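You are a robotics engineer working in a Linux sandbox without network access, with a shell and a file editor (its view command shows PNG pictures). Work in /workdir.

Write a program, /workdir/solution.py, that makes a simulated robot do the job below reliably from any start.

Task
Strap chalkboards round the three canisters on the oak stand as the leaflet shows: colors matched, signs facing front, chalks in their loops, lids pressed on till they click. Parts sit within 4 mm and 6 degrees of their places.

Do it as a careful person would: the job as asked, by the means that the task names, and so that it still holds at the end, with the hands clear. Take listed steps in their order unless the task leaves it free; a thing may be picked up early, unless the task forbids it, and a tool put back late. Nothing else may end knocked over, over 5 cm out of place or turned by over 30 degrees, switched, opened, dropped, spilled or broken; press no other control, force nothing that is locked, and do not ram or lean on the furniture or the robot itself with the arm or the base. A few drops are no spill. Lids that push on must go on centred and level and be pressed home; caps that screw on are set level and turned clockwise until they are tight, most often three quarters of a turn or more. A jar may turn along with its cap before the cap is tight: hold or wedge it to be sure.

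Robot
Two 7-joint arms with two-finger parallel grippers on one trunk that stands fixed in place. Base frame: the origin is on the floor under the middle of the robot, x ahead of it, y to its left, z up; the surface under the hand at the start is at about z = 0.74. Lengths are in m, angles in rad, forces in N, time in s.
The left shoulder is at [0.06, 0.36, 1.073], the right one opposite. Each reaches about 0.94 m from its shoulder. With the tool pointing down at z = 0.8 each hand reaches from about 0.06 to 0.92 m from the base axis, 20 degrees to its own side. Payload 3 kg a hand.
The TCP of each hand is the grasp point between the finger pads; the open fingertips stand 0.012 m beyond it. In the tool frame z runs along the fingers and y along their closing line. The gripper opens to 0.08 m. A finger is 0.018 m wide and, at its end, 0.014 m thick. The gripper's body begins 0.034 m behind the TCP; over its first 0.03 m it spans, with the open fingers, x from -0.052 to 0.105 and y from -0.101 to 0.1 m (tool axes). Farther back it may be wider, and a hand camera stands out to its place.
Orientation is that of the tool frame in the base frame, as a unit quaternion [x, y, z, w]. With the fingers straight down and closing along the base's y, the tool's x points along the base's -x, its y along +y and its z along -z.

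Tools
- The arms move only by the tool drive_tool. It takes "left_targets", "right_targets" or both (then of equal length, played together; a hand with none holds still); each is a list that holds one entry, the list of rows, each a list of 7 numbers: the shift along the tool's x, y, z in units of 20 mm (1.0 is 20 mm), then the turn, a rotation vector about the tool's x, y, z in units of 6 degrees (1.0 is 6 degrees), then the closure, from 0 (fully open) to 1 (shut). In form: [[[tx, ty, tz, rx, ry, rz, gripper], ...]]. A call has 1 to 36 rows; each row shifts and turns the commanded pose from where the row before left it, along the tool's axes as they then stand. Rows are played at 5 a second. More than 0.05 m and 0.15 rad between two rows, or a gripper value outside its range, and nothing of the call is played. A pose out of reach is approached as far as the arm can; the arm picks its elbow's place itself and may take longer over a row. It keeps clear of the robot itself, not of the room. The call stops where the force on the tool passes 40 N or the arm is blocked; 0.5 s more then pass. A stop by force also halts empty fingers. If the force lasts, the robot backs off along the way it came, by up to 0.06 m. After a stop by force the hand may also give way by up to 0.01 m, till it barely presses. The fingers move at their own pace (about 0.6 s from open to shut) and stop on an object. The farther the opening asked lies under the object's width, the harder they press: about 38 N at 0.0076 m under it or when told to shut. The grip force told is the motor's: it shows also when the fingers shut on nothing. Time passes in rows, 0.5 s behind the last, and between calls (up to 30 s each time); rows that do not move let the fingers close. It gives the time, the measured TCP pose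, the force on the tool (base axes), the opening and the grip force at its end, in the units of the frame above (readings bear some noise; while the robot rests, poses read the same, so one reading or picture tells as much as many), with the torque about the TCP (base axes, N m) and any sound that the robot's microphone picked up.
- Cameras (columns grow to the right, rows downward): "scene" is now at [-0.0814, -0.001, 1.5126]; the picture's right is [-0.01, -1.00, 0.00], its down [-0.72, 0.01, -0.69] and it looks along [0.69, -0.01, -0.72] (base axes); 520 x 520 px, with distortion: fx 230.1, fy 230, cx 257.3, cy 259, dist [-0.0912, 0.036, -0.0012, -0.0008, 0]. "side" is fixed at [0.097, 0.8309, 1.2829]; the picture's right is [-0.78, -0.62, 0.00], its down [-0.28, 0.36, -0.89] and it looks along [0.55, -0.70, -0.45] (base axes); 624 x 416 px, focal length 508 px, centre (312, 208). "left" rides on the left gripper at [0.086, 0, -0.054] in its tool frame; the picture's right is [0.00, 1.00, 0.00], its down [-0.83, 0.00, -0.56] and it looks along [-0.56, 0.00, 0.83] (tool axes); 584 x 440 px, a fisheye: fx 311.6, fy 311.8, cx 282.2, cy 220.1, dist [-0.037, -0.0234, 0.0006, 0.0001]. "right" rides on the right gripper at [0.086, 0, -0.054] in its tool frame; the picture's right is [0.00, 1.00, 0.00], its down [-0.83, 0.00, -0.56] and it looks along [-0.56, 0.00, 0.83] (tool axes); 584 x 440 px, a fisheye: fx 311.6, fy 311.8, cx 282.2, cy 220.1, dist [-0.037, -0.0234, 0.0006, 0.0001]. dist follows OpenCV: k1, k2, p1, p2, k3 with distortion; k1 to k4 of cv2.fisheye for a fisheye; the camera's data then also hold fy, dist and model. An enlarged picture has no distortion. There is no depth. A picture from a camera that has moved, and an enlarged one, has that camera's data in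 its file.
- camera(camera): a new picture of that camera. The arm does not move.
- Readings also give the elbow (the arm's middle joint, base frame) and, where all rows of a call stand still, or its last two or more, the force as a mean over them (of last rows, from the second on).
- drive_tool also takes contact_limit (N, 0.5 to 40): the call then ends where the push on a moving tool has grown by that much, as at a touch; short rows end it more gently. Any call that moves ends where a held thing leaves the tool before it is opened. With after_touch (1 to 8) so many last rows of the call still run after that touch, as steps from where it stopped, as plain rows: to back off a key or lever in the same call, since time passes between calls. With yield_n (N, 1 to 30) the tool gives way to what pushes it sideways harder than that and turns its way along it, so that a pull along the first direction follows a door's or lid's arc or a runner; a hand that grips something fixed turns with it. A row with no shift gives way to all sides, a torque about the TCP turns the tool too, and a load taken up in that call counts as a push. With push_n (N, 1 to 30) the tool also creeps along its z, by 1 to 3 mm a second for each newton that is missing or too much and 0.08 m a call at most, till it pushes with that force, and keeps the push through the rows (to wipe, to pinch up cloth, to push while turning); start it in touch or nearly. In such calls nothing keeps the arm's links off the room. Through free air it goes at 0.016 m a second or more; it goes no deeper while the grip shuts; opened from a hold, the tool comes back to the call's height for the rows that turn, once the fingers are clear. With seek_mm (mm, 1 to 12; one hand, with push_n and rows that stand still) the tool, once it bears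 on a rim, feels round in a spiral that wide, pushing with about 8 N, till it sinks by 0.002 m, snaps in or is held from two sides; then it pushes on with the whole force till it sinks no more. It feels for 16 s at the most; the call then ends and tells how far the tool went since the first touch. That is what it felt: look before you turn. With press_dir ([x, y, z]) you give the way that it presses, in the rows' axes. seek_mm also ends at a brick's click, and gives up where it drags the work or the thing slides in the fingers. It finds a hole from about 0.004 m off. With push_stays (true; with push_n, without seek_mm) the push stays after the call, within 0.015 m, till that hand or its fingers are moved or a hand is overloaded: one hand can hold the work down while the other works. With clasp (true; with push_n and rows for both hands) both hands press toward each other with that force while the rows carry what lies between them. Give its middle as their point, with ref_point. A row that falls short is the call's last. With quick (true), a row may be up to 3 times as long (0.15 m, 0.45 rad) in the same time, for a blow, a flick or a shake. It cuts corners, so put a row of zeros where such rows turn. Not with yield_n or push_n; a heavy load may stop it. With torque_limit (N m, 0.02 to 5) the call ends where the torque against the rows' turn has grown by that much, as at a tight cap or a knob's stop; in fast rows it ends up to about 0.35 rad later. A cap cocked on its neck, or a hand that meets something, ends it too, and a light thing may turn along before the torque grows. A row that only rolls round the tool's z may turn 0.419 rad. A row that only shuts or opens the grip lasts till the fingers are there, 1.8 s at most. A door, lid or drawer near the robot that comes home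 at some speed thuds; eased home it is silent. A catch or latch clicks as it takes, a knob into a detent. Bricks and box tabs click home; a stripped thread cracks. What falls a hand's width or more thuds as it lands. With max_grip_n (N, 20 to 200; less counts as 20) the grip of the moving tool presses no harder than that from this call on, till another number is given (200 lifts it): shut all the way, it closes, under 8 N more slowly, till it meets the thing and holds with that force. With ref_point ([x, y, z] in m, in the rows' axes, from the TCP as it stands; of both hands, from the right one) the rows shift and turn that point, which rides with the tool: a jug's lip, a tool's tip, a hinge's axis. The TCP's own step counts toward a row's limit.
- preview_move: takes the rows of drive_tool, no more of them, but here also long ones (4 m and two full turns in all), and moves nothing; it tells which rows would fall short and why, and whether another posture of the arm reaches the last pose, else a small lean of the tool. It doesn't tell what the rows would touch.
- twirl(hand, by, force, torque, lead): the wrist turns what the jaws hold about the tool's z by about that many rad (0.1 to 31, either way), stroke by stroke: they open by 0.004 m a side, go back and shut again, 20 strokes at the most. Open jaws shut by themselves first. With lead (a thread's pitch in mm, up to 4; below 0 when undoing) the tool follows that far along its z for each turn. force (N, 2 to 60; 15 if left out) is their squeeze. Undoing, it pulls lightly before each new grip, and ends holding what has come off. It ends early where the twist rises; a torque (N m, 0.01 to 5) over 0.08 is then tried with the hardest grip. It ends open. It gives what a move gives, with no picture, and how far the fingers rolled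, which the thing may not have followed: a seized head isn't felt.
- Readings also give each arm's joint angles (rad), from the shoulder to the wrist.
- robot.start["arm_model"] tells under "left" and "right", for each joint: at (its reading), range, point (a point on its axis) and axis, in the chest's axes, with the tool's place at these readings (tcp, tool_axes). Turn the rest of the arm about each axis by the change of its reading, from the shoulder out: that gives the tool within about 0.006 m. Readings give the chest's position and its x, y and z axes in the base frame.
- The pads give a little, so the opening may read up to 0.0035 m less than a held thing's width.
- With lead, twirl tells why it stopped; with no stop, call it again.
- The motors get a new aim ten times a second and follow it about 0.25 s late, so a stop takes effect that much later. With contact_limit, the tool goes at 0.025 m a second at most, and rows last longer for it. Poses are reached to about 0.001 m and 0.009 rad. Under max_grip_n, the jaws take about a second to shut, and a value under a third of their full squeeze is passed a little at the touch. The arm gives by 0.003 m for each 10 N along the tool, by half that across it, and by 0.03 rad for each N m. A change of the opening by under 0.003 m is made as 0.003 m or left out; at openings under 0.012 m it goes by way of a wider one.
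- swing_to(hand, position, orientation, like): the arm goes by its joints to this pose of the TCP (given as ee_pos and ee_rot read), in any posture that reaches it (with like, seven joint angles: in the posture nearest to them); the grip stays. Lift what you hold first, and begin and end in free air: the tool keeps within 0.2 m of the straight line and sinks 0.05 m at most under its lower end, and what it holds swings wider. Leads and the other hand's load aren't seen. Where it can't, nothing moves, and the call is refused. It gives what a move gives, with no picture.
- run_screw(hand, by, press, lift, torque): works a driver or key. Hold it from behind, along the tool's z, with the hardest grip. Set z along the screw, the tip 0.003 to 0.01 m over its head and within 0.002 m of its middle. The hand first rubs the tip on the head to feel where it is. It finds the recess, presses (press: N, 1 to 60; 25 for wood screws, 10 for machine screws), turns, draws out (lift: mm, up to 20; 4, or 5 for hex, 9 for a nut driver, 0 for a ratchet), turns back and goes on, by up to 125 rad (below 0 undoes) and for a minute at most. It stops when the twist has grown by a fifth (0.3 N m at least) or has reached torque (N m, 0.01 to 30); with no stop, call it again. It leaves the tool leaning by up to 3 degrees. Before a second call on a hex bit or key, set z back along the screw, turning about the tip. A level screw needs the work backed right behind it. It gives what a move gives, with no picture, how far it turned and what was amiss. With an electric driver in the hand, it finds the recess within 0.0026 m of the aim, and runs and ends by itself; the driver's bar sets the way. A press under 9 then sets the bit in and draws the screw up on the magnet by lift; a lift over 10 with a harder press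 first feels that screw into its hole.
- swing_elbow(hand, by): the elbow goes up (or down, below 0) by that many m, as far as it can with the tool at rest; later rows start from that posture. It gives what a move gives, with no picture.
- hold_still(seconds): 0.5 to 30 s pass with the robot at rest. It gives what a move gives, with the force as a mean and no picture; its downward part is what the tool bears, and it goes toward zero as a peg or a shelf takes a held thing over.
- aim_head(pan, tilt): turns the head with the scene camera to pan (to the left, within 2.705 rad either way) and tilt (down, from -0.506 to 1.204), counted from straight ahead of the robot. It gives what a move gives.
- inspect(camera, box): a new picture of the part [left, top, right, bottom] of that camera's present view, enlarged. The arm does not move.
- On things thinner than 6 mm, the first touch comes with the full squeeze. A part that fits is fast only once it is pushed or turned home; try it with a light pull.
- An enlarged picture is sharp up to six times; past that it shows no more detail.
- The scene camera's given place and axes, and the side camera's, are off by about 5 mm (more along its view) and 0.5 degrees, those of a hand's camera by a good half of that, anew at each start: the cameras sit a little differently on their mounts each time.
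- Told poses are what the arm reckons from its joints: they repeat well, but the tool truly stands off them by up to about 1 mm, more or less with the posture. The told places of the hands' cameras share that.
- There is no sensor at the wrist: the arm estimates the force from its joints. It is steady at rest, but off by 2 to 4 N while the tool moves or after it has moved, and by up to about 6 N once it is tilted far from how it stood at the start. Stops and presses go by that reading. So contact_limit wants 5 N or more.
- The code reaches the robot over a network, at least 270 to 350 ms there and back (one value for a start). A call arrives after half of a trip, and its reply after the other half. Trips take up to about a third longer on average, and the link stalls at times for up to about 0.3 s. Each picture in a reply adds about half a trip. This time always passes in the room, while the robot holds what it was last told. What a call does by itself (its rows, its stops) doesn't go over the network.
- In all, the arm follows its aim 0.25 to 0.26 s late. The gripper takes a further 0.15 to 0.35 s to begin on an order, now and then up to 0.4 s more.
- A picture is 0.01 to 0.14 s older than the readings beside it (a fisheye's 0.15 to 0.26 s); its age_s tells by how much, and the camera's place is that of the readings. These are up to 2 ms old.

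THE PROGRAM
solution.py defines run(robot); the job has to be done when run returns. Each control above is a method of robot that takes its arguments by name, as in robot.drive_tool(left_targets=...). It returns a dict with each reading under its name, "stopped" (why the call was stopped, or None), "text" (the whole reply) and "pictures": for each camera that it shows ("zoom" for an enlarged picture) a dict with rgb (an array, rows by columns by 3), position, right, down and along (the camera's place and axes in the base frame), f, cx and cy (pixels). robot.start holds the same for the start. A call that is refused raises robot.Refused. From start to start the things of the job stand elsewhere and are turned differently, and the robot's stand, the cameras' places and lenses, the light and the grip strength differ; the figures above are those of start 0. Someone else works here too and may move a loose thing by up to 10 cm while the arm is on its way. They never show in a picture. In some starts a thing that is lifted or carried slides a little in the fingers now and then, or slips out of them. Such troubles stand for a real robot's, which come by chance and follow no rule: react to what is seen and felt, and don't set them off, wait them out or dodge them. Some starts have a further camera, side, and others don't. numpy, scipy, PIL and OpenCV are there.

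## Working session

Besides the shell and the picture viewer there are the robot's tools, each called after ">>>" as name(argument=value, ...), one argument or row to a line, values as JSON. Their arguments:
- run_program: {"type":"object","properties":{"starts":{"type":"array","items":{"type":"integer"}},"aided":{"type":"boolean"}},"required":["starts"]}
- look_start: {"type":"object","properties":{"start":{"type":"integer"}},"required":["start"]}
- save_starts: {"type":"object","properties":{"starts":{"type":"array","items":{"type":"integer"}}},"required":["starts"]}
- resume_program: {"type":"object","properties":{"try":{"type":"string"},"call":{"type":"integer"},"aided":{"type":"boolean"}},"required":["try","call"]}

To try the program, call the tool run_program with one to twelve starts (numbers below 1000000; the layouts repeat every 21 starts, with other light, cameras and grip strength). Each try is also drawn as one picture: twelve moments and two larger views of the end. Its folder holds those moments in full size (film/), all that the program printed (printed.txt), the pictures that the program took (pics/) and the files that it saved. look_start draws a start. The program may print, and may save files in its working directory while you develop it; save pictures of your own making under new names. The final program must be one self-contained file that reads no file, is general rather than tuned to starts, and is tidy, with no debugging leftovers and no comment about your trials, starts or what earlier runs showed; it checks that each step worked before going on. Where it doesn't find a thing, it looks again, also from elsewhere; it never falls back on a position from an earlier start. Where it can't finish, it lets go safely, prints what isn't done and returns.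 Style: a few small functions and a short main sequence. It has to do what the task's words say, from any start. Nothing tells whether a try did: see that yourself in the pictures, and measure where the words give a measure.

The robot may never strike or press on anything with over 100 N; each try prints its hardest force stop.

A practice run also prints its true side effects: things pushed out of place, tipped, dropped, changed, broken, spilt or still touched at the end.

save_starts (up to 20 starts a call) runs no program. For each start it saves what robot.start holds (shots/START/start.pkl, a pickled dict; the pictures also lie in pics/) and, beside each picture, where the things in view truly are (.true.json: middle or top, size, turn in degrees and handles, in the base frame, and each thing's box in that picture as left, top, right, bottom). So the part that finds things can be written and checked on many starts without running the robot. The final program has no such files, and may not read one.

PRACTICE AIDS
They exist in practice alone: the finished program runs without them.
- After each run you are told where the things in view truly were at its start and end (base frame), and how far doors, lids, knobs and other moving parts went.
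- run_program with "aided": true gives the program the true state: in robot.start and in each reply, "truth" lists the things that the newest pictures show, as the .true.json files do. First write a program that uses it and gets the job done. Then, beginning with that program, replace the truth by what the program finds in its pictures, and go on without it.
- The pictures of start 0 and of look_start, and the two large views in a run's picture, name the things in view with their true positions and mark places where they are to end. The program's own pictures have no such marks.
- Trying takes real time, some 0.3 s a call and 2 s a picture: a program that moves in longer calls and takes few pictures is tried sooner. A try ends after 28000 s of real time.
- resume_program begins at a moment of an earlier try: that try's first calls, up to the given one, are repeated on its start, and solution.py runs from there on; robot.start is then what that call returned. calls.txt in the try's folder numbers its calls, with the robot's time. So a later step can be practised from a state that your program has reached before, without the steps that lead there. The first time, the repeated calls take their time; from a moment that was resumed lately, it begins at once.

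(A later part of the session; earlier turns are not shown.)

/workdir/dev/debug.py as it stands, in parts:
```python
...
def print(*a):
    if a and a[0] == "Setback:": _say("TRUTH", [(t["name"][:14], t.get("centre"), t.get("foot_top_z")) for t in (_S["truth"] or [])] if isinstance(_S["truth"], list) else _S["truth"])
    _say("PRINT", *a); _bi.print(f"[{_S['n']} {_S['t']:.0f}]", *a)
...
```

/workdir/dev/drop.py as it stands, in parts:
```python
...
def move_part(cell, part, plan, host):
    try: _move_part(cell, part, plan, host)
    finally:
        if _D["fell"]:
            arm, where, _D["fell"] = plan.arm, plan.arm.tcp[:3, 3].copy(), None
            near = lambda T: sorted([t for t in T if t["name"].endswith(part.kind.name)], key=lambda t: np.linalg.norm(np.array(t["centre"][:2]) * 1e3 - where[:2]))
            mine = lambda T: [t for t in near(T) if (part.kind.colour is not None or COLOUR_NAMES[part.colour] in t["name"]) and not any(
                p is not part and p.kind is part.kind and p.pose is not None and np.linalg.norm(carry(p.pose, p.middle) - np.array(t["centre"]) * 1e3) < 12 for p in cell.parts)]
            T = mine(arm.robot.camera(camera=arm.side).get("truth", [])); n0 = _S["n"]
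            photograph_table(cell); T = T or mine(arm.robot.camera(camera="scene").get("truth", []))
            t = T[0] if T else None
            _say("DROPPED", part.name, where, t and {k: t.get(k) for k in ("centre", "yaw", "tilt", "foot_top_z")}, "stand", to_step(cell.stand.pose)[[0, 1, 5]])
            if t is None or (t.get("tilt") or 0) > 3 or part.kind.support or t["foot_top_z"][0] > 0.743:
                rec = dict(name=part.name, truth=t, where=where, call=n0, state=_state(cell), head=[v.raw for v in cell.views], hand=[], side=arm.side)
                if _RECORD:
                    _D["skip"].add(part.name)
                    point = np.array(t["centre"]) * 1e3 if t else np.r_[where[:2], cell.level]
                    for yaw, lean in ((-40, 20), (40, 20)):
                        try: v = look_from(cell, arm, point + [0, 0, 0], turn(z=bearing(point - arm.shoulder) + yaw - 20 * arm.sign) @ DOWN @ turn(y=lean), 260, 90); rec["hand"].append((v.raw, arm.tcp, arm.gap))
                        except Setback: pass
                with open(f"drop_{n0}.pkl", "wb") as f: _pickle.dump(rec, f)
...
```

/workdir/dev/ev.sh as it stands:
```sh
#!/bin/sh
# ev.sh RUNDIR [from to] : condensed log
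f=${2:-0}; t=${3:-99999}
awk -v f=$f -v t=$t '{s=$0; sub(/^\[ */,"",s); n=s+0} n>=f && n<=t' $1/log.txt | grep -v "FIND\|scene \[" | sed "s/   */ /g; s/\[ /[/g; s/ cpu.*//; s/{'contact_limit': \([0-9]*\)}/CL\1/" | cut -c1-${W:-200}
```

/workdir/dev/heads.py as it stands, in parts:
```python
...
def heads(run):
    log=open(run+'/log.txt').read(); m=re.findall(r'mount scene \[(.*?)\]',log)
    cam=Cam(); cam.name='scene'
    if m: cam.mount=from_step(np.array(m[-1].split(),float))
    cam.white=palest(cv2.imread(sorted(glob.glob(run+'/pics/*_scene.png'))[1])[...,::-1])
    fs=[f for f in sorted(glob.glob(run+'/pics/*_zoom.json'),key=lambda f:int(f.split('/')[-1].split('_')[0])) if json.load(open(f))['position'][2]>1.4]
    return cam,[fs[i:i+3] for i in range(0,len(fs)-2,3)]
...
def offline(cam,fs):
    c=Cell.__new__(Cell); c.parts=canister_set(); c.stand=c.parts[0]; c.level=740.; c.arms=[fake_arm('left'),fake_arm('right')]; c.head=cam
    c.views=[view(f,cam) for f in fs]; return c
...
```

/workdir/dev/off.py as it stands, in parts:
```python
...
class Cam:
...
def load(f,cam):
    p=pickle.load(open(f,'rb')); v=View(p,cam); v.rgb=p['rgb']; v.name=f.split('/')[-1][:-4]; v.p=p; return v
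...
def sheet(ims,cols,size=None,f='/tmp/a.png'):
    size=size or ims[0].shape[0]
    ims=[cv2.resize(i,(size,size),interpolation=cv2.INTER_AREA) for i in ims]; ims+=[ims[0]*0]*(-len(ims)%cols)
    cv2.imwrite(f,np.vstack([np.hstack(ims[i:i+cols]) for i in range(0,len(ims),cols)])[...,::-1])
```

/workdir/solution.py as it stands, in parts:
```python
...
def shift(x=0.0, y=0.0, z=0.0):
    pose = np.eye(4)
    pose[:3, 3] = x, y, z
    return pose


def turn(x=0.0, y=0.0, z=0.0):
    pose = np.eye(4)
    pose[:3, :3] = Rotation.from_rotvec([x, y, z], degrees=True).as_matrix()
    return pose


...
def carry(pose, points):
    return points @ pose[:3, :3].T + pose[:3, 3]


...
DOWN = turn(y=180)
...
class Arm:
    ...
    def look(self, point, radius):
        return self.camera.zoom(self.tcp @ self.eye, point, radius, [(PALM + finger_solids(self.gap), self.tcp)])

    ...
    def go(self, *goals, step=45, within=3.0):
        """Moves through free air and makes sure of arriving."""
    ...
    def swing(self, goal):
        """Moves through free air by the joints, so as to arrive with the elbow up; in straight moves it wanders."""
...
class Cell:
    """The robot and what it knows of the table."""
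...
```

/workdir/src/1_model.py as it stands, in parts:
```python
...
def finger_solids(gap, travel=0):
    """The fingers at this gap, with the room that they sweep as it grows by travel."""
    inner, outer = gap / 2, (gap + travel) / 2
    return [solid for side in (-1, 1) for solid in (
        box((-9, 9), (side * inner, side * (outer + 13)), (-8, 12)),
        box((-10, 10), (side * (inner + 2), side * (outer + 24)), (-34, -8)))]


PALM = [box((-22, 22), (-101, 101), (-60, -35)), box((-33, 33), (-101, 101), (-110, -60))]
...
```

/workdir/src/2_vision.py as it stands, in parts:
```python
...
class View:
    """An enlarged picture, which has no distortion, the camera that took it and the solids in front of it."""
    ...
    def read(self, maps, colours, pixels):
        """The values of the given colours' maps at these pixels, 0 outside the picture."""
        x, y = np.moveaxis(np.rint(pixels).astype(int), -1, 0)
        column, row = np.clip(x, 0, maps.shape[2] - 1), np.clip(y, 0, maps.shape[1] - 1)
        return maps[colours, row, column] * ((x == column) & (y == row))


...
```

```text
[105 221] Setback: the canister (pink) would not go into its place
[153 314] Setback: the canister (pink) would not go into its place
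[178 370] Setback: the canister (pink) would not go into its place
[202 415] Setback: the canister (pink) would not go into its place
[281 547] Setback: the right arm was stopped: the held thing left the tool (made)
[303 582] Setback: the left arm was stopped: the held thing left the tool (made)
[354 669] Setback: the right arm was stopped: the held thing left the tool (made)
[356 673] Not done: canister (pink), strap (green), strap (pink), chalkboard (green), chalkboard (pink), lid (green), lid (pink), chalk (green), chalk (pink)

start 4: the program ran to its end; ended at 927 s after 538 calls; force stops 0; side effects: none; picture: runs/015_start4/film.png
truly, at the start (base frame, m): oak stand middle [0.776, -0.073, 0.758], turned -89.0 degrees; green enamel canister middle [0.655, 0.188, 0.785], turned -90.0 degrees; leather strap middle [0.893, -0.349, 0.749], turned -76.0 degrees; green bordered chalkboard middle [0.575, -0.136, 0.8], turned -95.0 degrees; yellow chalk middle [0.498, -0.232, 0.776], turned -93.0 degrees; pink enamel canister middle [0.778, 0.192, 0.785], turned 146.0 degrees; leather strap middle [0.726, -0.339, 0.749], turned -96.0 degrees; pink bordered chalkboard middle [0.595, 0.073, 0.8], turned -95.0 degrees; yellow chalk middle [0.496, -0.272, 0.776], turned -93.0 degrees; blue enamel canister middle [0.55, 0.212, 0.785], turned -90.0 degrees; leather strap middle [0.546, -0.442, 0.749], turned -65.0 degrees; blue bordered chalkboard middle [0.585, -0.031, 0.8], turned -95.0 degrees; yellow chalk middle [0.494, -0.312, 0.776], turned -93.0 degrees; green knobbed lid middle [0.783, 0.343, 0.758], turned 2.0 degrees; pink knobbed lid middle [0.551, 0.349, 0.758], turned 5.0 degrees; blue knobbed lid middle [0.669, 0.366, 0.758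], turned -9.0 degrees
truly, at the end (base frame, m): oak stand middle [0.777, -0.073, 0.758], turned -89.0 degrees; green enamel canister middle [0.771, 0.043, 0.795], turned -118.0 degrees; leather strap middle [0.771, -0.081, 0.811], turned -90.0 degrees; green bordered chalkboard middle [0.689, -0.051, 0.749], turned -99.0 degrees; yellow chalk middle [0.615, -0.236, 0.745], turned -92.0 degrees; pink enamel canister middle [0.774, -0.073, 0.795], turned 132.0 degrees; leather strap middle [0.768, 0.035, 0.811], turned -89.0 degrees; pink bordered chalkboard middle [0.688, 0.001, 0.751], turned -96.0 degrees; yellow chalk middle [0.495, -0.272, 0.776], turned -85.0 degrees; blue enamel canister middle [0.775, -0.189, 0.795], turned -124.0 degrees; leather strap middle [0.771, -0.197, 0.811], turned -90.0 degrees; blue bordered chalkboard middle [0.624, -0.08, 0.755], turned -92.0 degrees; yellow chalk middle [0.494, -0.312, 0.776], turned -93.0 degrees; green knobbed lid middle [0.771, 0.043, 0.851], turned -4.0 degrees; pink knobbed lid middle [0.774, -0.073, 0.851], turned -156.0 degrees; blue knobbed lid middle [0.775, -0.189, 0.851], turned -95.0 degrees
[197 368] Setback: the right arm was stopped: the held thing left the tool (made)
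[249 458] Setback: the left arm was stopped: the held thing left the tool (made)
[253 462] Setback: the left arm fell short
[282 513] Setback: the right arm was stopped: the held thing left the tool (made)
[311 561] Setback: the right arm was stopped: the held thing left the tool (made)
[335 599] Setback: the left arm was stopped: the held thing left the tool (made)
[384 677] Setback: the left arm was stopped: the held thing left the tool (made)
[429 752] Setback: the left arm was stopped: the held thing left the tool (made)
[481 836] Setback: the right arm was stopped: the held thing left the tool (made)
[508 879] Setback: the right arm was stopped: the held thing left the tool (made)
[535 921] Setback: the right arm was stopped: the held thing left the tool (made)
[537 926] The set is complete.

start 7: the program ran to its end; ended at 270 s after 132 calls; force stops 0; side effects: none; picture: runs/015_start7/film.png
truly, at the start (base frame, m): oak stand middle [0.823, 0.036, 0.758], turned -87.0 degrees; green enamel canister middle [0.694, 0.29, 0.785], turned -87.0 degrees; leather strap middle [0.842, -0.3, 0.749], turned -76.0 degrees; green bordered chalkboard middle [0.602, -0.037, 0.8], turned -97.0 degrees; yellow chalk middle [0.578, -0.173, 0.776], turned -109.0 degrees; pink enamel canister middle [0.841, 0.29, 0.785], turned -98.0 degrees; leather strap middle [0.687, -0.243, 0.749], turned -94.0 degrees; pink bordered chalkboard middle [0.627, 0.171, 0.8], turned -97.0 degrees; yellow chalk middle [0.565, -0.211, 0.776], turned -109.0 degrees; blue enamel canister middle [0.576, 0.304, 0.785], turned -93.0 degrees; leather strap middle [0.637, -0.441, 0.749], turned -78.0 degrees; blue bordered chalkboard middle [0.614, 0.067, 0.8],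 turned -97.0 degrees; yellow chalk middle [0.552, -0.249, 0.776], turned -109.0 degrees; green knobbed lid middle [0.902, 0.413, 0.758], turned 1.0 degrees; pink knobbed lid middle [0.598, 0.442, 0.758], turned 5.0 degrees; blue knobbed lid middle [0.741, 0.416, 0.758], turned -15.0 degrees
truly, at the end (base frame, m): oak stand middle [0.823, 0.036, 0.758], turned -87.0 degrees; green enamel canister middle [0.813, 0.151, 0.795], turned -121.0 degrees; leather strap middle [0.842, -0.3, 0.749], turned -76.0 degrees; green bordered chalkboard middle [0.602, -0.037, 0.8], turned -97.0 degrees; yellow chalk middle [0.578, -0.173, 0.776], turned -109.0 degrees; pink enamel canister middle [0.653, 0.398, 0.784], turned 129.0 degrees; leather strap middle [0.687, -0.243, 0.749], turned -94.0 degrees; pink bordered chalkboard middle [0.627, 0.171, 0.8], turned -97.0 degrees; yellow chalk middle [0.565, -0.211, 0.776], turned -109.0 degrees; blue enamel canister middle [0.827, -0.081, 0.795], turned -121.0 degrees; leather strap middle [0.637, -0.441, 0.749], turned -78.0 degrees; blue bordered chalkboard middle [0.614, 0.067, 0.8], turned -97.0 degrees; yellow chalk middle [0.552, -0.249, 0.776], turned -109.0 degrees; green knobbed lid middle [0.902, 0.413, 0.758], turned 1.0 degrees; pink knobbed lid middle [0.595, 0.446, 0.758], turned 3.0 degrees; blue knobbed lid middle [0.743, 0.417, 0.758], turned -16.0 degrees
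[95 207] Setback: the left arm was stopped: the held thing left the tool (made)
[131 263] Traceback (most recent call last):
  File "solution.py", line 1183, in run
    try: _run(_R)
         ~~~~^^^^
  File "solution.py", line 1112, in run
    persist(robot, lambda _: advance(cell, part), 8)
    ~~~~~~~^^^^^^^^^^^^^^^^^^^^^^^^^^^^^^^^^^^^^^^^^
  File "solution.py", line 1179, in persist
    def persist(robot, action, tries): return _persist(robot, action, min(tries, globals().get("_TRIES", 99)))
                                              ~~~~~~~~^^^^^^^^^^^^^^^^^^^^^^^^^^^^^^^^^^^^^^^^^^^^^^^^^^^^^^^^
  File "solution.py", line 1100, in persist
    if action(attempt):
       ~~~~~~^^^^^^^^^
  File "solution.py", line 1112, in <lambda>
    persist(robot, lambda _: advance(cell, part), 8)
                             ~~~~~~~^^^^^^^^^^^^
  File "solution.py", line 1247, in advance
    return _advance(cell, part)
  File "solution.py", line 1089, in advance
    plan, host = plan_part(cell, part, goal)
                 ~~~~~~~~~^^^^^^^^^^^^^^^^^^
  File "solution.py", line 1164, in g
    t = _time.process_time(); r = f(*a, **kw)
                                  ~^^^^^^^^^^
  File "solution.py", line 709, in plan_part
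    for index, (stop, base) in enumerate(stops(cell, part, goal) if cost > 7 else ()):
                               ~~~~~~~~~^^^^^^^^^^^^^^^^^^^^^^^^^^^^^^^^^^^^^^^^^^^^^
  File "solution.py", line 700, in stops
    yield from ((twin.host.pose @ twin.seat, twin.host) for twin in cell.twins(part) if twin is not part)
  File "solution.py", line 700, in <genexpr>
    yield from ((twin.host.pose @ twin.seat, twin.host) for twin in cell.twins(part) if twin is not part)
                 ~~~~~~~~~~~~~~~^~~~~~~~~~~
ValueError: matmul: Input operand 0 does not have enough dimensions (has 0, gufunc core with signature (n?,k),(k,m?)->(n?,m?) requires 1)

start 9: the program ran to its end; ended at 569 s after 301 calls; force stops 0; side effects: none; picture: runs/015_start9/film.png
truly, at the start (base frame, m): oak stand middle [0.69, -0.143, 0.758], turned -85.0 degrees; green enamel canister middle [0.644, 0.147, 0.785], turned -90.0 degrees; leather strap middle [0.849, -0.323, 0.749], turned -178.0 degrees; green bordered chalkboard middle [0.563, -0.194, 0.8], turned -89.0 degrees; yellow chalk middle [0.517, -0.288, 0.776], turned -94.0 degrees; pink enamel canister middle [0.795, 0.116, 0.785], turned -98.0 degrees; leather strap middle [0.698, -0.441, 0.749], turned -89.0 degrees; pink bordered chalkboard middle [0.559, 0.016, 0.8], turned -89.0 degrees; yellow chalk middle [0.514, -0.327, 0.776], turned -94.0 degrees; blue enamel canister middle [0.525, 0.147, 0.785], turned -94.0 degrees; leather strap middle [0.566, -0.539, 0.749], turned -74.0 degrees; blue bordered chalkboard middle [0.561, -0.089, 0.8], turned -89.0 degrees; yellow chalk middle [0.511, -0.367, 0.776], turned -94.0 degrees; green knobbed lid middle [0.828, 0.283, 0.758], turned -35.0 degrees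; pink knobbed lid middle [0.542, 0.27, 0.758], turned -22.0 degrees; blue knobbed lid middle [0.673, 0.302, 0.758], turned -6.0 degrees
truly, at the end (base frame, m): oak stand middle [0.69, -0.143, 0.758], turned -85.0 degrees; green enamel canister middle [0.705, 0.158, 0.784], turned 30.0 degrees; leather strap middle [0.849, -0.323, 0.749], turned -178.0 degrees; green bordered chalkboard middle [0.562, -0.194, 0.8], turned -87.0 degrees; yellow chalk middle [0.517, -0.288, 0.776], turned -94.0 degrees; pink enamel canister middle [0.687, -0.144, 0.795], turned -160.0 degrees; leather strap middle [0.693, -0.365, 0.76], turned -87.0 degrees; pink bordered chalkboard middle [0.552, 0.015, 0.8], turned -87.0 degrees; yellow chalk middle [0.514, -0.327, 0.776], turned -94.0 degrees; blue enamel canister middle [0.698, -0.258, 0.795], turned -131.0 degrees; leather strap middle [0.693, -0.265, 0.811], turned -100.0 degrees; blue bordered chalkboard middle [0.609, -0.096, 0.756], turned -133.0 degrees; yellow chalk middle [0.512, -0.368, 0.776], turned -74.0 degrees; green knobbed lid middle [0.828, 0.283, 0.758], turned -35.0 degrees; pink knobbed lid middle [0.687, -0.144, 0.851], turned -176.0 degrees; blue knobbed lid middle [0.698, -0.258, 0.851], turned -69.0 degrees
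[73 166] Setback: the left arm was stopped: the held thing left the tool (made)
[151 301] Setback: the right arm was stopped: the held thing left the tool (made)
[202 393] Setback: the right arm was stopped: the held thing left the tool (made)
[298 563] Setback: the right arm was stopped: the held thing left the tool (made)
[300 569] Not done: strap (green), chalkboard (green), chalkboard (pink), lid (green), chalk (green), chalk (pink)

start 12: the program ran to its end; ended at 723 s after 369 calls; force stops 0; side effects: none; picture: runs/015_start12/film.png
truly, at the start (base frame, m): oak stand middle [0.724, -0.03, 0.758], turned -90.0 degrees; green enamel canister middle [0.647, 0.244, 0.785], turned -86.0 degrees; leather strap middle [0.809, -0.321, 0.749], turned -122.0 degrees; green bordered chalkboard middle [0.524, -0.09, 0.8], turned -100.0 degrees; yellow chalk middle [0.521, -0.198, 0.776], turned -106.0 degrees; pink enamel canister middle [0.776, 0.231, 0.785], turned 118.0 degrees; leather strap middle [0.659, -0.346, 0.749], turned -90.0 degrees; pink bordered chalkboard middle [0.558, 0.117, 0.8], turned -100.0 degrees; yellow chalk middle [0.511, -0.237, 0.776], turned -106.0 degrees; blue enamel canister middle [0.526, 0.237, 0.785], turned -83.0 degrees; leather strap middle [0.54, -0.387, 0.749], turned -92.0 degrees; blue bordered chalkboard middle [0.541, 0.013, 0.8], turned -100.0 degrees; yellow chalk middle [0.5, -0.275, 0.776], turned -106.0 degrees; green knobbed lid middle [0.788, 0.366, 0.758], turned 17.0 degrees; pink knobbed lid middle [0.533, 0.386, 0.758], turned 8.0 degrees; blue knobbed lid middle [0.668, 0.377, 0.758], turned -12.0 degrees
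truly, at the end (base frame, m): oak stand middle [0.724, -0.03, 0.758], turned -90.0 degrees; green enamel canister middle [0.619, 0.052, 0.785], turned 127.0 degrees; leather strap middle [0.718, -0.154, 0.811], turned -90.0 degrees; green bordered chalkboard middle [0.523, -0.09, 0.8], turned -99.0 degrees; yellow chalk middle [0.521, -0.198, 0.776], turned -106.0 degrees; pink enamel canister middle [0.721, -0.031, 0.795], turned 134.0 degrees; leather strap middle [0.666, -0.238, 0.758], turned -82.0 degrees; pink bordered chalkboard middle [0.558, 0.117, 0.8], turned -99.0 degrees; yellow chalk middle [0.511, -0.237, 0.776], turned -106.0 degrees; blue enamel canister middle [0.721, -0.146, 0.795], turned -123.0 degrees; leather strap middle [0.571, -0.348, 0.749], turned -93.0 degrees; blue bordered chalkboard middle [0.583, -0.141, 0.745], turned -101.0 degrees; yellow chalk middle [0.5, -0.275, 0.776], turned -124.0 degrees; green knobbed lid middle [0.788, 0.366, 0.758], turned 17.0 degrees; pink knobbed lid middle [0.721, -0.031, 0.851], turned -85.0 degrees; blue knobbed lid middle [0.721, -0.146, 0.851], turned -9.0 degrees
[73 172] Setback: the left arm was stopped: the held thing left the tool (made)
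[88 197] Setback: the fingers met something above the canister (pink)
[164 334] Setback: the right arm was stopped: the held thing left the tool (made)
[186 373] Setback: the right arm was stopped: the held thing left the tool (made)
[240 472] Setback: the right arm was stopped: the held thing left the tool (made)
[290 573] Setback: the lid (blue) would not go into its place
[315 622] Setback: the lid (blue) would not go into its place
[366 717] Setback: the right arm was stopped: the held thing left the tool (made)
[368 722] Not done: strap (green), chalkboard (green), chalkboard (pink), lid (green), chalk (green), chalk (pink)

start 20: the program ran to its end; ended at 295 s after 142 calls; force stops 0; side effects: pantry blue on the floor; picture: runs/015_start20/film.png
truly, at the start (base frame, m): oak stand middle [0.758, 0.024, 0.758], turned -89.0 degrees; green enamel canister middle [0.708, 0.301, 0.785], turned -74.0 degrees; leather strap middle [0.854, -0.287, 0.749], turned -58.0 degrees; green bordered chalkboard middle [0.632, -0.028, 0.8], turned -71.0 degrees; yellow chalk middle [0.567, -0.183, 0.776], turned -87.0 degrees; pink enamel canister middle [0.837, 0.307, 0.785], turned -95.0 degrees; leather strap middle [0.707, -0.275, 0.749], turned -90.0 degrees; pink bordered chalkboard middle [0.564, 0.171, 0.8], turned -71.0 degrees; yellow chalk middle [0.569, -0.223, 0.776], turned -87.0 degrees; blue enamel canister middle [0.562, 0.29, 0.785], turned -91.0 degrees; leather strap middle [0.699, -0.453, 0.749], turned -66.0 degrees; blue bordered chalkboard middle [0.598, 0.072, 0.8], turned -71.0 degrees; yellow chalk middle [0.571, -0.263, 0.776], turned -87.0 degrees; green knobbed lid middle [0.811, 0.454, 0.758], turned 14.0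 degrees; pink knobbed lid middle [0.587, 0.411, 0.758], turned -9.0 degrees; blue knobbed lid middle [0.702, 0.422, 0.758], turned 0.0 degrees
truly, at the end (base frame, m): oak stand middle [0.758, 0.024, 0.758], turned -89.0 degrees; green enamel canister middle [0.753, 0.14, 0.795], turned -80.0 degrees; leather strap middle [0.854, -0.287, 0.749], turned -58.0 degrees; green bordered chalkboard middle [0.632, -0.028, 0.8], turned -71.0 degrees; yellow chalk middle [0.567, -0.183, 0.776], turned -87.0 degrees; pink enamel canister middle [0.754, 0.023, 0.795], turned -143.0 degrees; leather strap middle [0.75, 0.132, 0.811], turned -89.0 degrees; pink bordered chalkboard middle [0.564, 0.171, 0.8], turned -71.0 degrees; yellow chalk middle [0.569, -0.223, 0.776], turned -87.0 degrees; blue enamel canister middle [-0.995, 0.83, 0.044], turned -122.0 degrees; leather strap middle [0.699, -0.453, 0.749], turned -66.0 degrees; blue bordered chalkboard middle [0.598, 0.072, 0.8], turned -71.0 degrees; yellow chalk middle [0.571, -0.263, 0.776], turned -87.0 degrees; green knobbed lid middle [0.811, 0.454, 0.758], turned 14.0 degrees; pink knobbed lid middle [0.587, 0.411, 0.758], turned -9.0 degrees; blue knobbed lid middle [0.702, 0.422, 0.758], turned 0.0 degrees
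[113 241] Setback: row 1 steps farther than a row can; nothing moved
[139 288] Traceback (most recent call last):
  File "solution.py", line 1183, in run
    try: _run(_R)
         ~~~~^^^^
  File "solution.py", line 1112, in run
    persist(robot, lambda _: advance(cell, part), 8)
    ~~~~~~~^^^^^^^^^^^^^^^^^^^^^^^^^^^^^^^^^^^^^^^^^
  File "solution.py", line 1179, in persist
    def persist(robot, action, tries): return _persist(robot, action, min(tries, globals().get("_TRIES", 99)))
                                              ~~~~~~~~^^^^^^^^^^^^^^^^^^^^^^^^^^^^^^^^^^^^^^^^^^^^^^^^^^^^^^^^
  File "solution.py", line 1100, in persist
    if action(attempt):
       ~~~~~~^^^^^^^^^
  File "solution.py", line 1112, in <lambda>
    persist(robot, lambda _: advance(cell, part), 8)
                             ~~~~~~~^^^^^^^^^^^^
  File "solution.py", line 1247, in advance
    return _advance(cell, part)
  File "solution.py", line 1089, in advance
    plan, host = plan_part(cell, part, goal)
                 ~~~~~~~~~^^^^^^^^^^^^^^^^^^
  File "solution.py", line 1164, in g
    t = _time.process_time(); r = f(*a, **kw)
                                  ~^^^^^^^^^^
  File "solution.py", line 709, in plan_part
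    for index, (stop, base) in enumerate(stops(cell, part, goal) if cost > 7 else ()):
                               ~~~~~~~~~^^^^^^^^^^^^^^^^^^^^^^^^^^^^^^^^^^^^^^^^^^^^^
  File "solution.py", line 700, in stops
    yield from ((twin.host.pose @ twin.seat, twin.host) for twin in cell.twins(part) if twin is not part)
  File "solution.py", line 700, in <genexpr>
    yield from ((twin.host.pose @ twin.seat, twin.host) for twin in cell.twins(part) if twin is not part)
                 ~~~~~~~~~~~~~~~^~~~~~~~~~~
ValueError: matmul: Input operand 0 does not have enough dimensions (has 0, gufunc core with signature (n?,k),(k,m?)->(n?,m?) requires 1)
```

```bash
cd /workdir && grep -h DROPPED runs/015_start*/log.txt | sed "s/   */ /g; s/\[ /[/g; s/'//g; s/foot_top_z/z/; s/^\[[^]]*\] DROPPED//; s/centre: //" | sort | cut -c1-150 | awk '{$3="";$4="";$5="";print}' | cut -c1-120 | sed 's/stand.*//' | paste - - | cut -c1-220; W=170 dev/ev.sh runs/015_start2 82 100 | grep -v "TRUTH\|SURVEY\|fit#.*share 0.[0-4]"
```

```text
canister (blue)    {[-0.995, 0.83, 0.044], yaw: -122.0, tilt: 85, z: [-0.013, 0.1]} 	canister (blue)    {[0.672, 0.26, 0.784], yaw: -81.0, tilt: 85, z: [0.725, 0.843]} 
canister (green)    {[0.656, 0.072, 0.796], yaw: -101.0, tilt: 20, z: [0.734, 0.857]} 	canister (green)    {[0.687, 0.182, 0.797], yaw: -100.0, tilt: 24, z: [0.735, 0.858]} 
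canister (green)    {[0.725, 0.122, 0.796], yaw: -103.0, tilt: 21, z: [0.735, 0.856]} 	canister (green)    {[0.767, 0.094, 0.795], yaw: -108.0, tilt: 0, z: [0.75, 0.84]} 
canister (green)    {[0.783, -0.028, 0.804], yaw: -96.0, tilt: 0, z: [0.759, 0.849]} 	canister (pink)    {[0.762, 0.175, 0.784], yaw: -138.0, tilt: 85, z: [0.731, 0.836]} 
canister (pink)    {[0.653, 0.398, 0.784], yaw: 129.0, tilt: 85, z: [0.721, 0.847]} 	chalk (blue)    {[0.5, -0.275, 0.776], yaw: -124.0, tilt: 0, z: [0.745, 0.807]} 
chalk (blue)    {[0.512, -0.368, 0.776], yaw: -74.0, tilt: 0, z: [0.745, 0.807]} 	chalk (blue)    {[0.615, -0.236, 0.745], yaw: -92.0, tilt: 90, z: [0.74, 0.75]} 
chalk (blue)    {[0.574, -0.383, 0.776], yaw: -89.0, tilt: 0, z: [0.745, 0.807]} 	chalk (blue)    {[0.663, -0.345, 0.755], yaw: -97.0, tilt: 110, z: [0.738, 0.772]} 
chalk (blue)    {[0.648, -0.459, 0.757], yaw: 136.0, tilt: 115, z: [0.739, 0.775]} 	chalk (blue)    {[0.705, -0.26, 0.79], yaw: -90.0, tilt: 0, z: [0.759, 0.821]} 
chalk (blue)    {[0.772, -0.3, 0.745], yaw: -37.0, tilt: 90, z: [0.738, 0.752]} 	chalk (blue)    {[0.739, -0.155, 0.79], yaw: -83.0, tilt: 0, z: [0.759, 0.821]} 
chalk (green)    {[0.494, -0.312, 0.776], yaw: -93.0, tilt: 0, z: [0.745, 0.807]} 	chalk (green)    {[0.676, -0.006, 0.745], yaw: 167.0, tilt: 90, z: [0.738, 0.752]} 
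chalk (green)    {[0.713, -0.036, 0.766], yaw: -89.0, tilt: 86, z: [0.757, 0.775]} 	chalk (pink)    {[0.496, -0.272, 0.776], yaw: -85.0, tilt: 0, z: [0.745, 0.807]} 
chalk (pink)    {[0.578, -0.313, 0.776], yaw: -61.0, tilt: 0, z: [0.745, 0.807]} 	chalk (pink)    ] {[0.625, -0.14, 0.745], yaw: -26.0, tilt: 90, z: [0.738, 0.752]} 
chalk (pink)    {[0.668, -0.239, 0.745], yaw: -39.0, tilt: 90, z: [0.739, 0.751]} 	chalk (pink)    {[0.699, -0.189, 0.745], yaw: -145.0, tilt: 90, z: [0.738, 0.752]} 
chalkboard (blue)    {[0.609, -0.096, 0.756], yaw: -133.0, tilt: 87, z: [0.747, 0.765]} 	chalkboard (blue)    {[0.622, -0.088, 0.789], yaw: -89.0, tilt: 7, z: [0.75, 0.829]} 
chalkboard (blue)    {[0.624, -0.08, 0.755], yaw: -92.0, tilt: 73, z: [0.739, 0.77]} 	chalkboard (blue)    {[0.633, -0.152, 0.8], yaw: -87.0, tilt: 2, z: [0.764, 0.836]} 
chalkboard (blue)    {[0.583, -0.141, 0.745], yaw: -101.0, tilt: 90, z: [0.74, 0.749]} 	chalkboard (blue)    {[0.712, -0.056, 0.764], yaw: -72.0, tilt: 90, z: [0.759, 0.768]} 
chalkboard (blue)    {[0.676, -0.176, 0.752], yaw: -88.0, tilt: 69, z: [0.734, 0.769]} 	chalkboard (blue)    {[0.723, -0.105, 0.749], yaw: -82.0, tilt: 74, z: [0.733, 0.766]} 
chalkboard (blue)    {[0.667, -0.116, 0.753], yaw: -39.0, tilt: 100, z: [0.738, 0.768]} 	chalkboard (green)    ] {[0.645, 0.052, 0.788], yaw: -88.0, tilt: 7, z: [0.75, 0.826]} 
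chalkboard (green)    {[0.688, -0.051, 0.749], yaw: -99.0, tilt: 73, z: [0.733, 0.765]} 	chalkboard (green)    ] {[0.708, -0.016, 0.756], yaw: -99.0, tilt: 85, z: [0.748, 0.763]} 
chalkboard (pink)    ] {[0.612, 0.012, 0.746], yaw: -81.0, tilt: 102, z: [0.733, 0.759]} 	chalkboard (pink)    {[0.688, 0.001, 0.751], yaw: -96.0, tilt: 72, z: [0.734, 0.768]} 
chalkboard (pink)    {[0.688, 0.071, 0.774], yaw: -87.0, tilt: 30, z: [0.732, 0.817]} 	chalkboard (pink)    {[0.721, 0.025, 0.745], yaw: -86.0, tilt: 90, z: [0.74, 0.75]} 
chalkboard (pink)    {[0.709, 0.16, 0.754], yaw: 51.0, tilt: 101, z: [0.738, 0.771]} 	lid (blue)    {[0.567, 0.219, 0.758], yaw: -17.0, tilt: 0, z: [0.74, 0.776]} 
lid (blue)    {[0.613, 0.239, 0.758], yaw: -12.0, tilt: 0, z: [0.74, 0.776]} 	lid (blue)    {[0.592, 0.183, 0.758], yaw: -2.0, tilt: 0, z: [0.74, 0.776]} 
lid (blue)    {[0.647, 0.137, 0.758], yaw: -3.0, tilt: 0, z: [0.74, 0.776]} 	lid (blue)    ] {[0.739, 0.297, 0.758], yaw: -25.0, tilt: 0, z: [0.74, 0.776]} 
lid (green)    {[0.755, 0.273, 0.77], yaw: 19.0, tilt: 24, z: [0.731, 0.809]} 	lid (green)    {[0.753, 0.228, 0.758], yaw: -34.0, tilt: 0, z: [0.74, 0.776]} 
lid (green)    {[0.808, 0.459, 0.758], yaw: -14.0, tilt: 0, z: [0.74, 0.776]} 	lid (green)    {[0.782, 0.394, 0.758], yaw: 16.0, tilt: 0, z: [0.74, 0.776]} 
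lid (green)    {[0.784, 0.313, 0.758], yaw: -4.0, tilt: 0, z: [0.74, 0.776]} 	lid (pink)    {[0.565, 0.301, 0.758], yaw: -12.0, tilt: 0, z: [0.74, 0.776]} 
lid (pink)    ] {[0.585, 0.296, 0.758], yaw: -13.0, tilt: 0, z: [0.74, 0.776]} 	lid (pink)    {[0.58, 0.448, 0.758], yaw: 0.0, tilt: 0, z: [0.74, 0.776]} 
lid (pink)    {[0.634, 0.347, 0.758], yaw: -41.0, tilt: 0, z: [0.74, 0.776]} 	strap (blue)    {[0.571, -0.348, 0.749], yaw: -93.0, tilt: 0, z: [0.74, 0.758]} 
strap (blue)    {[0.538, -0.442, 0.749], yaw: -61.0, tilt: 0, z: [0.74, 0.758]} 	strap (green)    {[0.697, -0.342, 0.759], yaw: -90.0, tilt: 17, z: [0.73, 0.789]} 
strap (green)    {[0.834, -0.302, 0.765], yaw: 174.0, tilt: 156, z: [0.728, 0.803]} 	strap (pink)    {[0.646, -0.388, 0.749], yaw: -103.0, tilt: 0, z: [0.74, 0.758]} 
strap (pink)    {[0.666, -0.238, 0.758], yaw: -82.0, tilt: 15, z: [0.731, 0.785]} 	strap (pink)    {[0.626, -0.57, 0.749], yaw: -91.0, tilt: 0, z: [0.74, 0.758]} 
strap (pink)    {[0.693, -0.365, 0.76], yaw: -87.0, tilt: 13, z: [0.74, 0.781]} 	
[83 175.6] PLAN_PART canister (pink) cost 9.4 left (3, -34) on stand goal [786.71 -167.78 749.68 0.46 0.05 112.86]
[84 183.2] SWING left [770.4 75.6 974.9] [0.4 0.6 0. 1.7 0.4 0.3 -0.7] [0.4 0. 0. 2.2 0. 0.9 -0.3] 
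[85 185.2] drive l 5 [852.8 76.2 884.2] F [1.2 -0.6 -1. ] gap 14.8 
[86 185.2] fit#211 canister (pink) left [86] share 0.95 moved [-0.19 2. 0.17 0.04 -0. 0. ] at [874.92 104.85 739.73 0.1 -0.14 141.89]
[87 187.0] drive l 1 [851.8 74. 851.2] F [1. -1.5 0. ] gap 14.8 
[88 188.0] drive l 1 [851.5 73.8 851.3] F [-0.1 -1.7 -0.4] gap 14.8 
[89 189.0] drive l 1 [851.6 74.1 851.2] F [-0.1 -1.6 -0.4] gap 14.8 
[90 191.0] drive l 6 [851.1 74.4 824.5] F [-0.9 -2.7 0. ] gap 14.8 CL7 
[91 193.2] drive l 5 [851.1 74.8 824.3] F [-0.3 -0.4 0.1] gap 4.6 
[92 195.0] drive l 5 [850.4 74.8 868.7] F [0.4 0.1 -1.6] gap 4.6 
[93 199.4] drive l 17 [755.7 -178.6 876.8] F [-1.4 11. 14.2] gap 5.2 [0.5 1.2 0.2 0.9 0.3 0.6 -0.8] 
[94 200.6] drive l 1 [757.6 -178.2 876.3] F [-2.4 20.7 27.7] gap 5.2 
[95 201.7] drive l 1 [757.8 -179.5 872.9] F [1. -2.4 -2.5] gap 4.9 STOP row 1 (left hand): the force on the tool passed its limit at 42 
[95 201.7] PRINT Setback: the left arm was stopped: stopped in row 1 (left hand): the force on the tool passed its limit at 42 N (the readings are from after the stop); t
[96 203.5] drive l 5 [758.1 -178.7 919.2] F [0.6 -2.5 -3.3] gap 4.9 
[97 207.8] drive l 17 [851.2 74.9 857.1] F [2.1 -1. -1.4] gap 4.9 [0.3 1. 0.1 1.3 0.4 0.3 -0.7] 
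[98 207.8] fit#217 canister (pink) left [98] share 0.83 moved [-0.7 -1.11 0.9 0.04 5.37 0.05] at [860.03 115.87 774.32 16.25 -5.92 141.36]
[98 207.8] fit#219 canister (pink) left [98] share 0.82 moved [-0.72 -1.1 0.92 0.03 -2.61 0.03] at [860.02 115.87 774.32 16.28 -5.92 141.37]
[98 207.8] fit#226 canister (pink) left [98] share 0.56 moved [-1.4 -1.1 -4.78 -0.22 -5.15 0.01] at [861.22 115.23 773.78 13.08 -5.08 141.83]
[98 207.8] fit#228 canister (pink) left [98] share 0.54 moved [-2.51 -1.01 -2. -0.01 -9.28 0.07] at [856.85 118.53 774.11 20.37 -7.41 140.93]
[98 207.8] MEASURE_IN_HAND canister (pink) change [-0.7 -1.11 0.9 0.03 13.37 0.05]
[99 212.3] drive l 6 [851.1 77. 830.1] F [1.4 -0.4 -1.3] gap 4.9 CL7 
[100 213.3] drive l 1 [851.1 76.8 829.4] F [1.4 -0.4 -0.7] gap 4.9 CL7 
```

```bash
cd /workdir && W=170 dev/ev.sh runs/015_start20 104 122 | grep -v "TRUTH\|SURVEY\|fit#.*share 0.[0-4]"
```

```text
[104 227.2] drive r 5 [550.6 228.1 935.5] F [1.9 -3.1 0.7] gap 0.0 
[105 229.4] drive r 5 [550.6 228. 935.5] F [1.9 -3.1 0.6] gap 15.0 
[106 231.3] drive r 5 [550.6 227.3 990.6] F [1.1 -2.3 0.6] gap 15.0 
[108 233.1] drive r 2 [550.8 227.4 990.8] F [1.1 -2.3 0.8] gap 15.0 
[109 236.9] SWING right [299.3 -700.3 1097.8] [-1. -0.4 0. 2.4 0. 1.1 -1. ] [-1. 0. 0. 2.2 0. 0.9 -1. ] 
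[112 236.9] DROPPED canister (blue) [550.6 227.3 990.6] {'centre': [-0.995, 0.83, 0.044], 'yaw': -122.0, 'tilt': 85, 'foot_top_z': [-0.013, 0.1]} stand [758.04 22.33 -89.
[112 236.9] PRINT REFUSED swing_to it found no way there; nothing moved
[113 241.3] drive r 36 [117.3 -486.3 1079.7] F [1.7 -3.2 1. ] gap 15.0 [-1. -1.6 -0.1 3. -0.1 1.7 -1.3] 
[113 241.3] PRINT REFUSED drive_tool row 1 steps farther than a row can; nothing moved
[113 241.3] PRINT Setback: row 1 steps farther than a row can; nothing moved
[114 242.9] drive r 2 [117.5 -486.3 1079.8] F [1.4 -3.3 0.7] gap 15.0 
[115 245.9] SWING right [300.4 -700.2 1097.8] [-0.9 -0.4 -0. 2.4 -0. 1.1 -0.9] [-1. 0. 0. 2.2 0. 0.9 -1. ] 
[118 245.9] PLAN_PART strap (green) cost 2.6 right (22.3, 18) on canister (green) goal [753.36 139.17 800.19 -0.23 -0.69 -89.53]
[119 253.9] SWING right [654.1 -269.1 974.7] [-0.1 0.2 0.3 2.2 -0.2 0.4 -2.8] [0.2 0. 0. 2.2 0. 0.9 -3. ] 
[120 255.8] drive r 5 [654.7 -269.8 816.1] F [0.3 -5.8 3.2] gap 34.1 
[121 255.8] fit#256 strap (green) right [121] share 1.00 moved [0.17 -0.01 0.39 -0.03 0.01 -0.19] at [709.65 -269.09 740.2 0.04 -0.1 -89.73]
[122 257.6] drive r 1 [653.9 -269.2 782.5] F [0. -4. 0.5] gap 34.1 
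```

```bash
cd /workdir && cat > dev/drops.py <<'E'
exec(open('/workdir/dev/heads.py').read())
def mkview(raw,cam,fg=()):
    v=View(raw,cam,fg); v.rgb=raw['rgb']; return v
def load_drop(f):
    r=pickle.load(open(f,'rb')); s=r['state']; cams=[]
    for (m,w),n in zip(s['cams'],('scene','left','right')):
        c=Cam(); c.mount,c.white,c.name=m,w,n; cams.append(c)
    c=offline(cams[0],[]); c.level=s['level']; c.views=[mkview(v,cams[0]) for v in r['head']]
    for a,k in zip(c.arms,cams[1:]): a.camera=k
    for p in c.parts: p.local,p.taken_from,p.inserted,p.placed=s['parts'][p.name]
    part=[p for p in c.parts if p.name==r['name']][0]
    hand=[mkview(raw,cams[1 if r['side']=='left' else 2],[(PALM+finger_solids(gap),tcp)]) for raw,tcp,gap in r['hand']]
    return c,part,hand,r
def all_drops(run='015'):
    o=[]
    for f in sorted(glob.glob(f'/workdir/runs/{run}_start*/drop_*.pkl')):
        r=pickle.load(open(f,'rb')); t=r['truth']
        if t and len(r['hand'])==2 and not(t['tilt']<3 and t['centre'][2] in(.776,.8)) and t['centre'][2]>.7: o.append((r['name'].split()[0],f))
    return [f for _,f in sorted(o)]
E
python3 - <<'E'
exec(open('/workdir/dev/drops.py').read())
F=all_drops(); ims=[]
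for i,f in enumerate(F):
    r=pickle.load(open(f,'rb')); im=r['hand'][0][0]['rgb'].copy(); cv2.putText(im,f"{i} t{r['truth']['tilt']}",(8,50),0,1.6,(255,255,0),3); ims.append(im)
print(len(F)); sheet(ims,8,200)
E
```

```text
31
```

View /tmp/a.png

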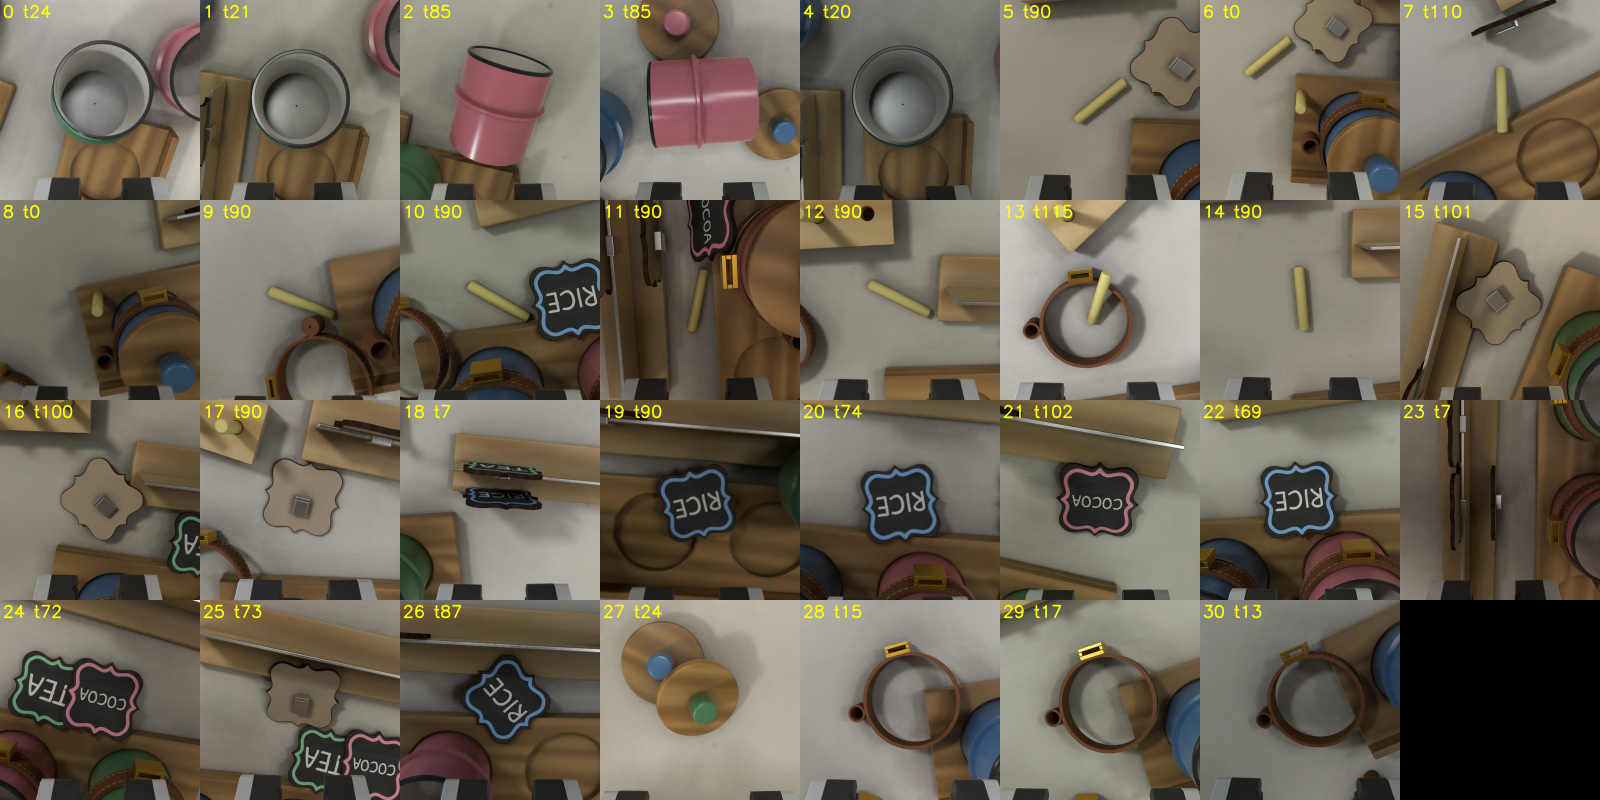

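```bash
cd /workdir && cat > /tmp/hand.py <<'E'

def run(robot):
    import pickle
    cell = Cell(robot); L, R = cell.arms; out = []
    R.swing(shift(520, -120, 1000) @ DOWN)
    for yaw in (0, 90, -90):
        R.go(shift(520, -120, 1000) @ turn(z=yaw) @ DOWN)
        target = np.array([520, -120, 1055.])
        pose = turn(z=-90) @ DOWN @ turn(y=56)
        pose[:3, 3] = target - carry(pose @ L.eye, np.array([0, 0, 420.])) + pose[:3, 3]
        L.swing(pose)
        v = L.look(target, 150); out.append((robot.inspect(camera="left", box=[150, 90, 410, 350])["pictures"]["zoom"], R.tcp))
    pickle.dump(out, open("hand.pkl", "wb"))
E
cat src/[1-9]*.py /tmp/hand.py > solution.py
```

```text
(no output)
```

>>> run_program(
  starts=[0],
)

```text
start 0: the program crashed; ended at 12 s after 11 calls; force stops 0; side effects: none; picture: runs/016_start0/film.png
truly, at the start (base frame, m): oak stand middle [0.781, 0.02, 0.758], turned -93.0 degrees; green enamel canister middle [0.716, 0.286, 0.785], turned -95.0 degrees; leather strap middle [0.872, -0.291, 0.749], turned -96.0 degrees; green bordered chalkboard middle [0.555, -0.04, 0.8], turned -95.0 degrees; yellow chalk middle [0.569, -0.149, 0.776], turned -101.0 degrees; pink enamel canister middle [0.906, 0.312, 0.785], turned -89.0 degrees; leather strap middle [0.737, -0.292, 0.749], turned -77.0 degrees; pink bordered chalkboard middle [0.571, 0.169, 0.8], turned -95.0 degrees; yellow chalk middle [0.561, -0.189, 0.776], turned -101.0 degrees; blue enamel canister middle [0.589, 0.299, 0.785], turned -86.0 degrees; leather strap middle [0.703, -0.439, 0.749], turned -79.0 degrees; blue bordered chalkboard middle [0.563, 0.065, 0.8], turned -95.0 degrees; yellow chalk middle [0.554, -0.228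, 0.776], turned -101.0 degrees; green knobbed lid middle [0.897, 0.445, 0.758], turned -13.0 degrees; pink knobbed lid middle [0.587, 0.438, 0.758], turned 2.0 degrees; blue knobbed lid middle [0.778, 0.443, 0.758], turned -11.0 degrees
truly, at the end (base frame, m): oak stand middle [0.781, 0.02, 0.758], turned -93.0 degrees; green enamel canister middle [0.716, 0.286, 0.785], turned -95.0 degrees; leather strap middle [0.872, -0.291, 0.749], turned -96.0 degrees; green bordered chalkboard middle [0.555, -0.04, 0.8], turned -95.0 degrees; yellow chalk middle [0.569, -0.149, 0.776], turned -101.0 degrees; pink enamel canister middle [0.906, 0.312, 0.785], turned -89.0 degrees; leather strap middle [0.737, -0.292, 0.749], turned -77.0 degrees; pink bordered chalkboard middle [0.571, 0.169, 0.8], turned -95.0 degrees; yellow chalk middle [0.561, -0.189, 0.776], turned -101.0 degrees; blue enamel canister middle [0.589, 0.299, 0.785], turned -86.0 degrees; leather strap middle [0.703, -0.439, 0.749], turned -79.0 degrees; blue bordered chalkboard middle [0.563, 0.065, 0.8], turned -95.0 degrees; yellow chalk middle [0.554, -0.228, 0.776], turned -101.0 degrees; green knobbed lid middle [0.897, 0.445, 0.758], turned -13.0 degrees; pink knobbed lid middle [0.587, 0.438, 0.758], turned 2.0 degrees; blue knobbed lid middle [0.778, 0.443, 0.758], turned -11.0 degrees
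Traceback (most recent call last):
  File "solution.py", line 578, in swing
    self.read(self.robot.swing_to(hand=self.side, position=list(goal[:3, 3] / 1000),
              ~~~~~~~~~~~~~~~~~~~^^^^^^^^^^^^^^^^^^^^^^^^^^^^^^^^^^^^^^^^^^^^^^^^^^^
Refused: it found no way there; nothing moved

During handling of the above exception, another exception occurred:

Traceback (most recent call last):
  File "solution.py", line 1126, in run
    L.swing(pose)
    ~~~~~~~^^^^^^
  File "solution.py", line 583, in swing
    self.go(goal)
    ~~~~~~~^^^^^^
  File "solution.py", line 572, in go
    raise Setback(f"the {self.side} arm fell short")
<run_path>.Setback: the left arm fell short
```

```bash
cd /workdir && sed -i 's/turn(y=56)/turn(y=-56)/' /tmp/hand.py && cat src/[1-9]*.py /tmp/hand.py > solution.py
```

```text
(no output)
```

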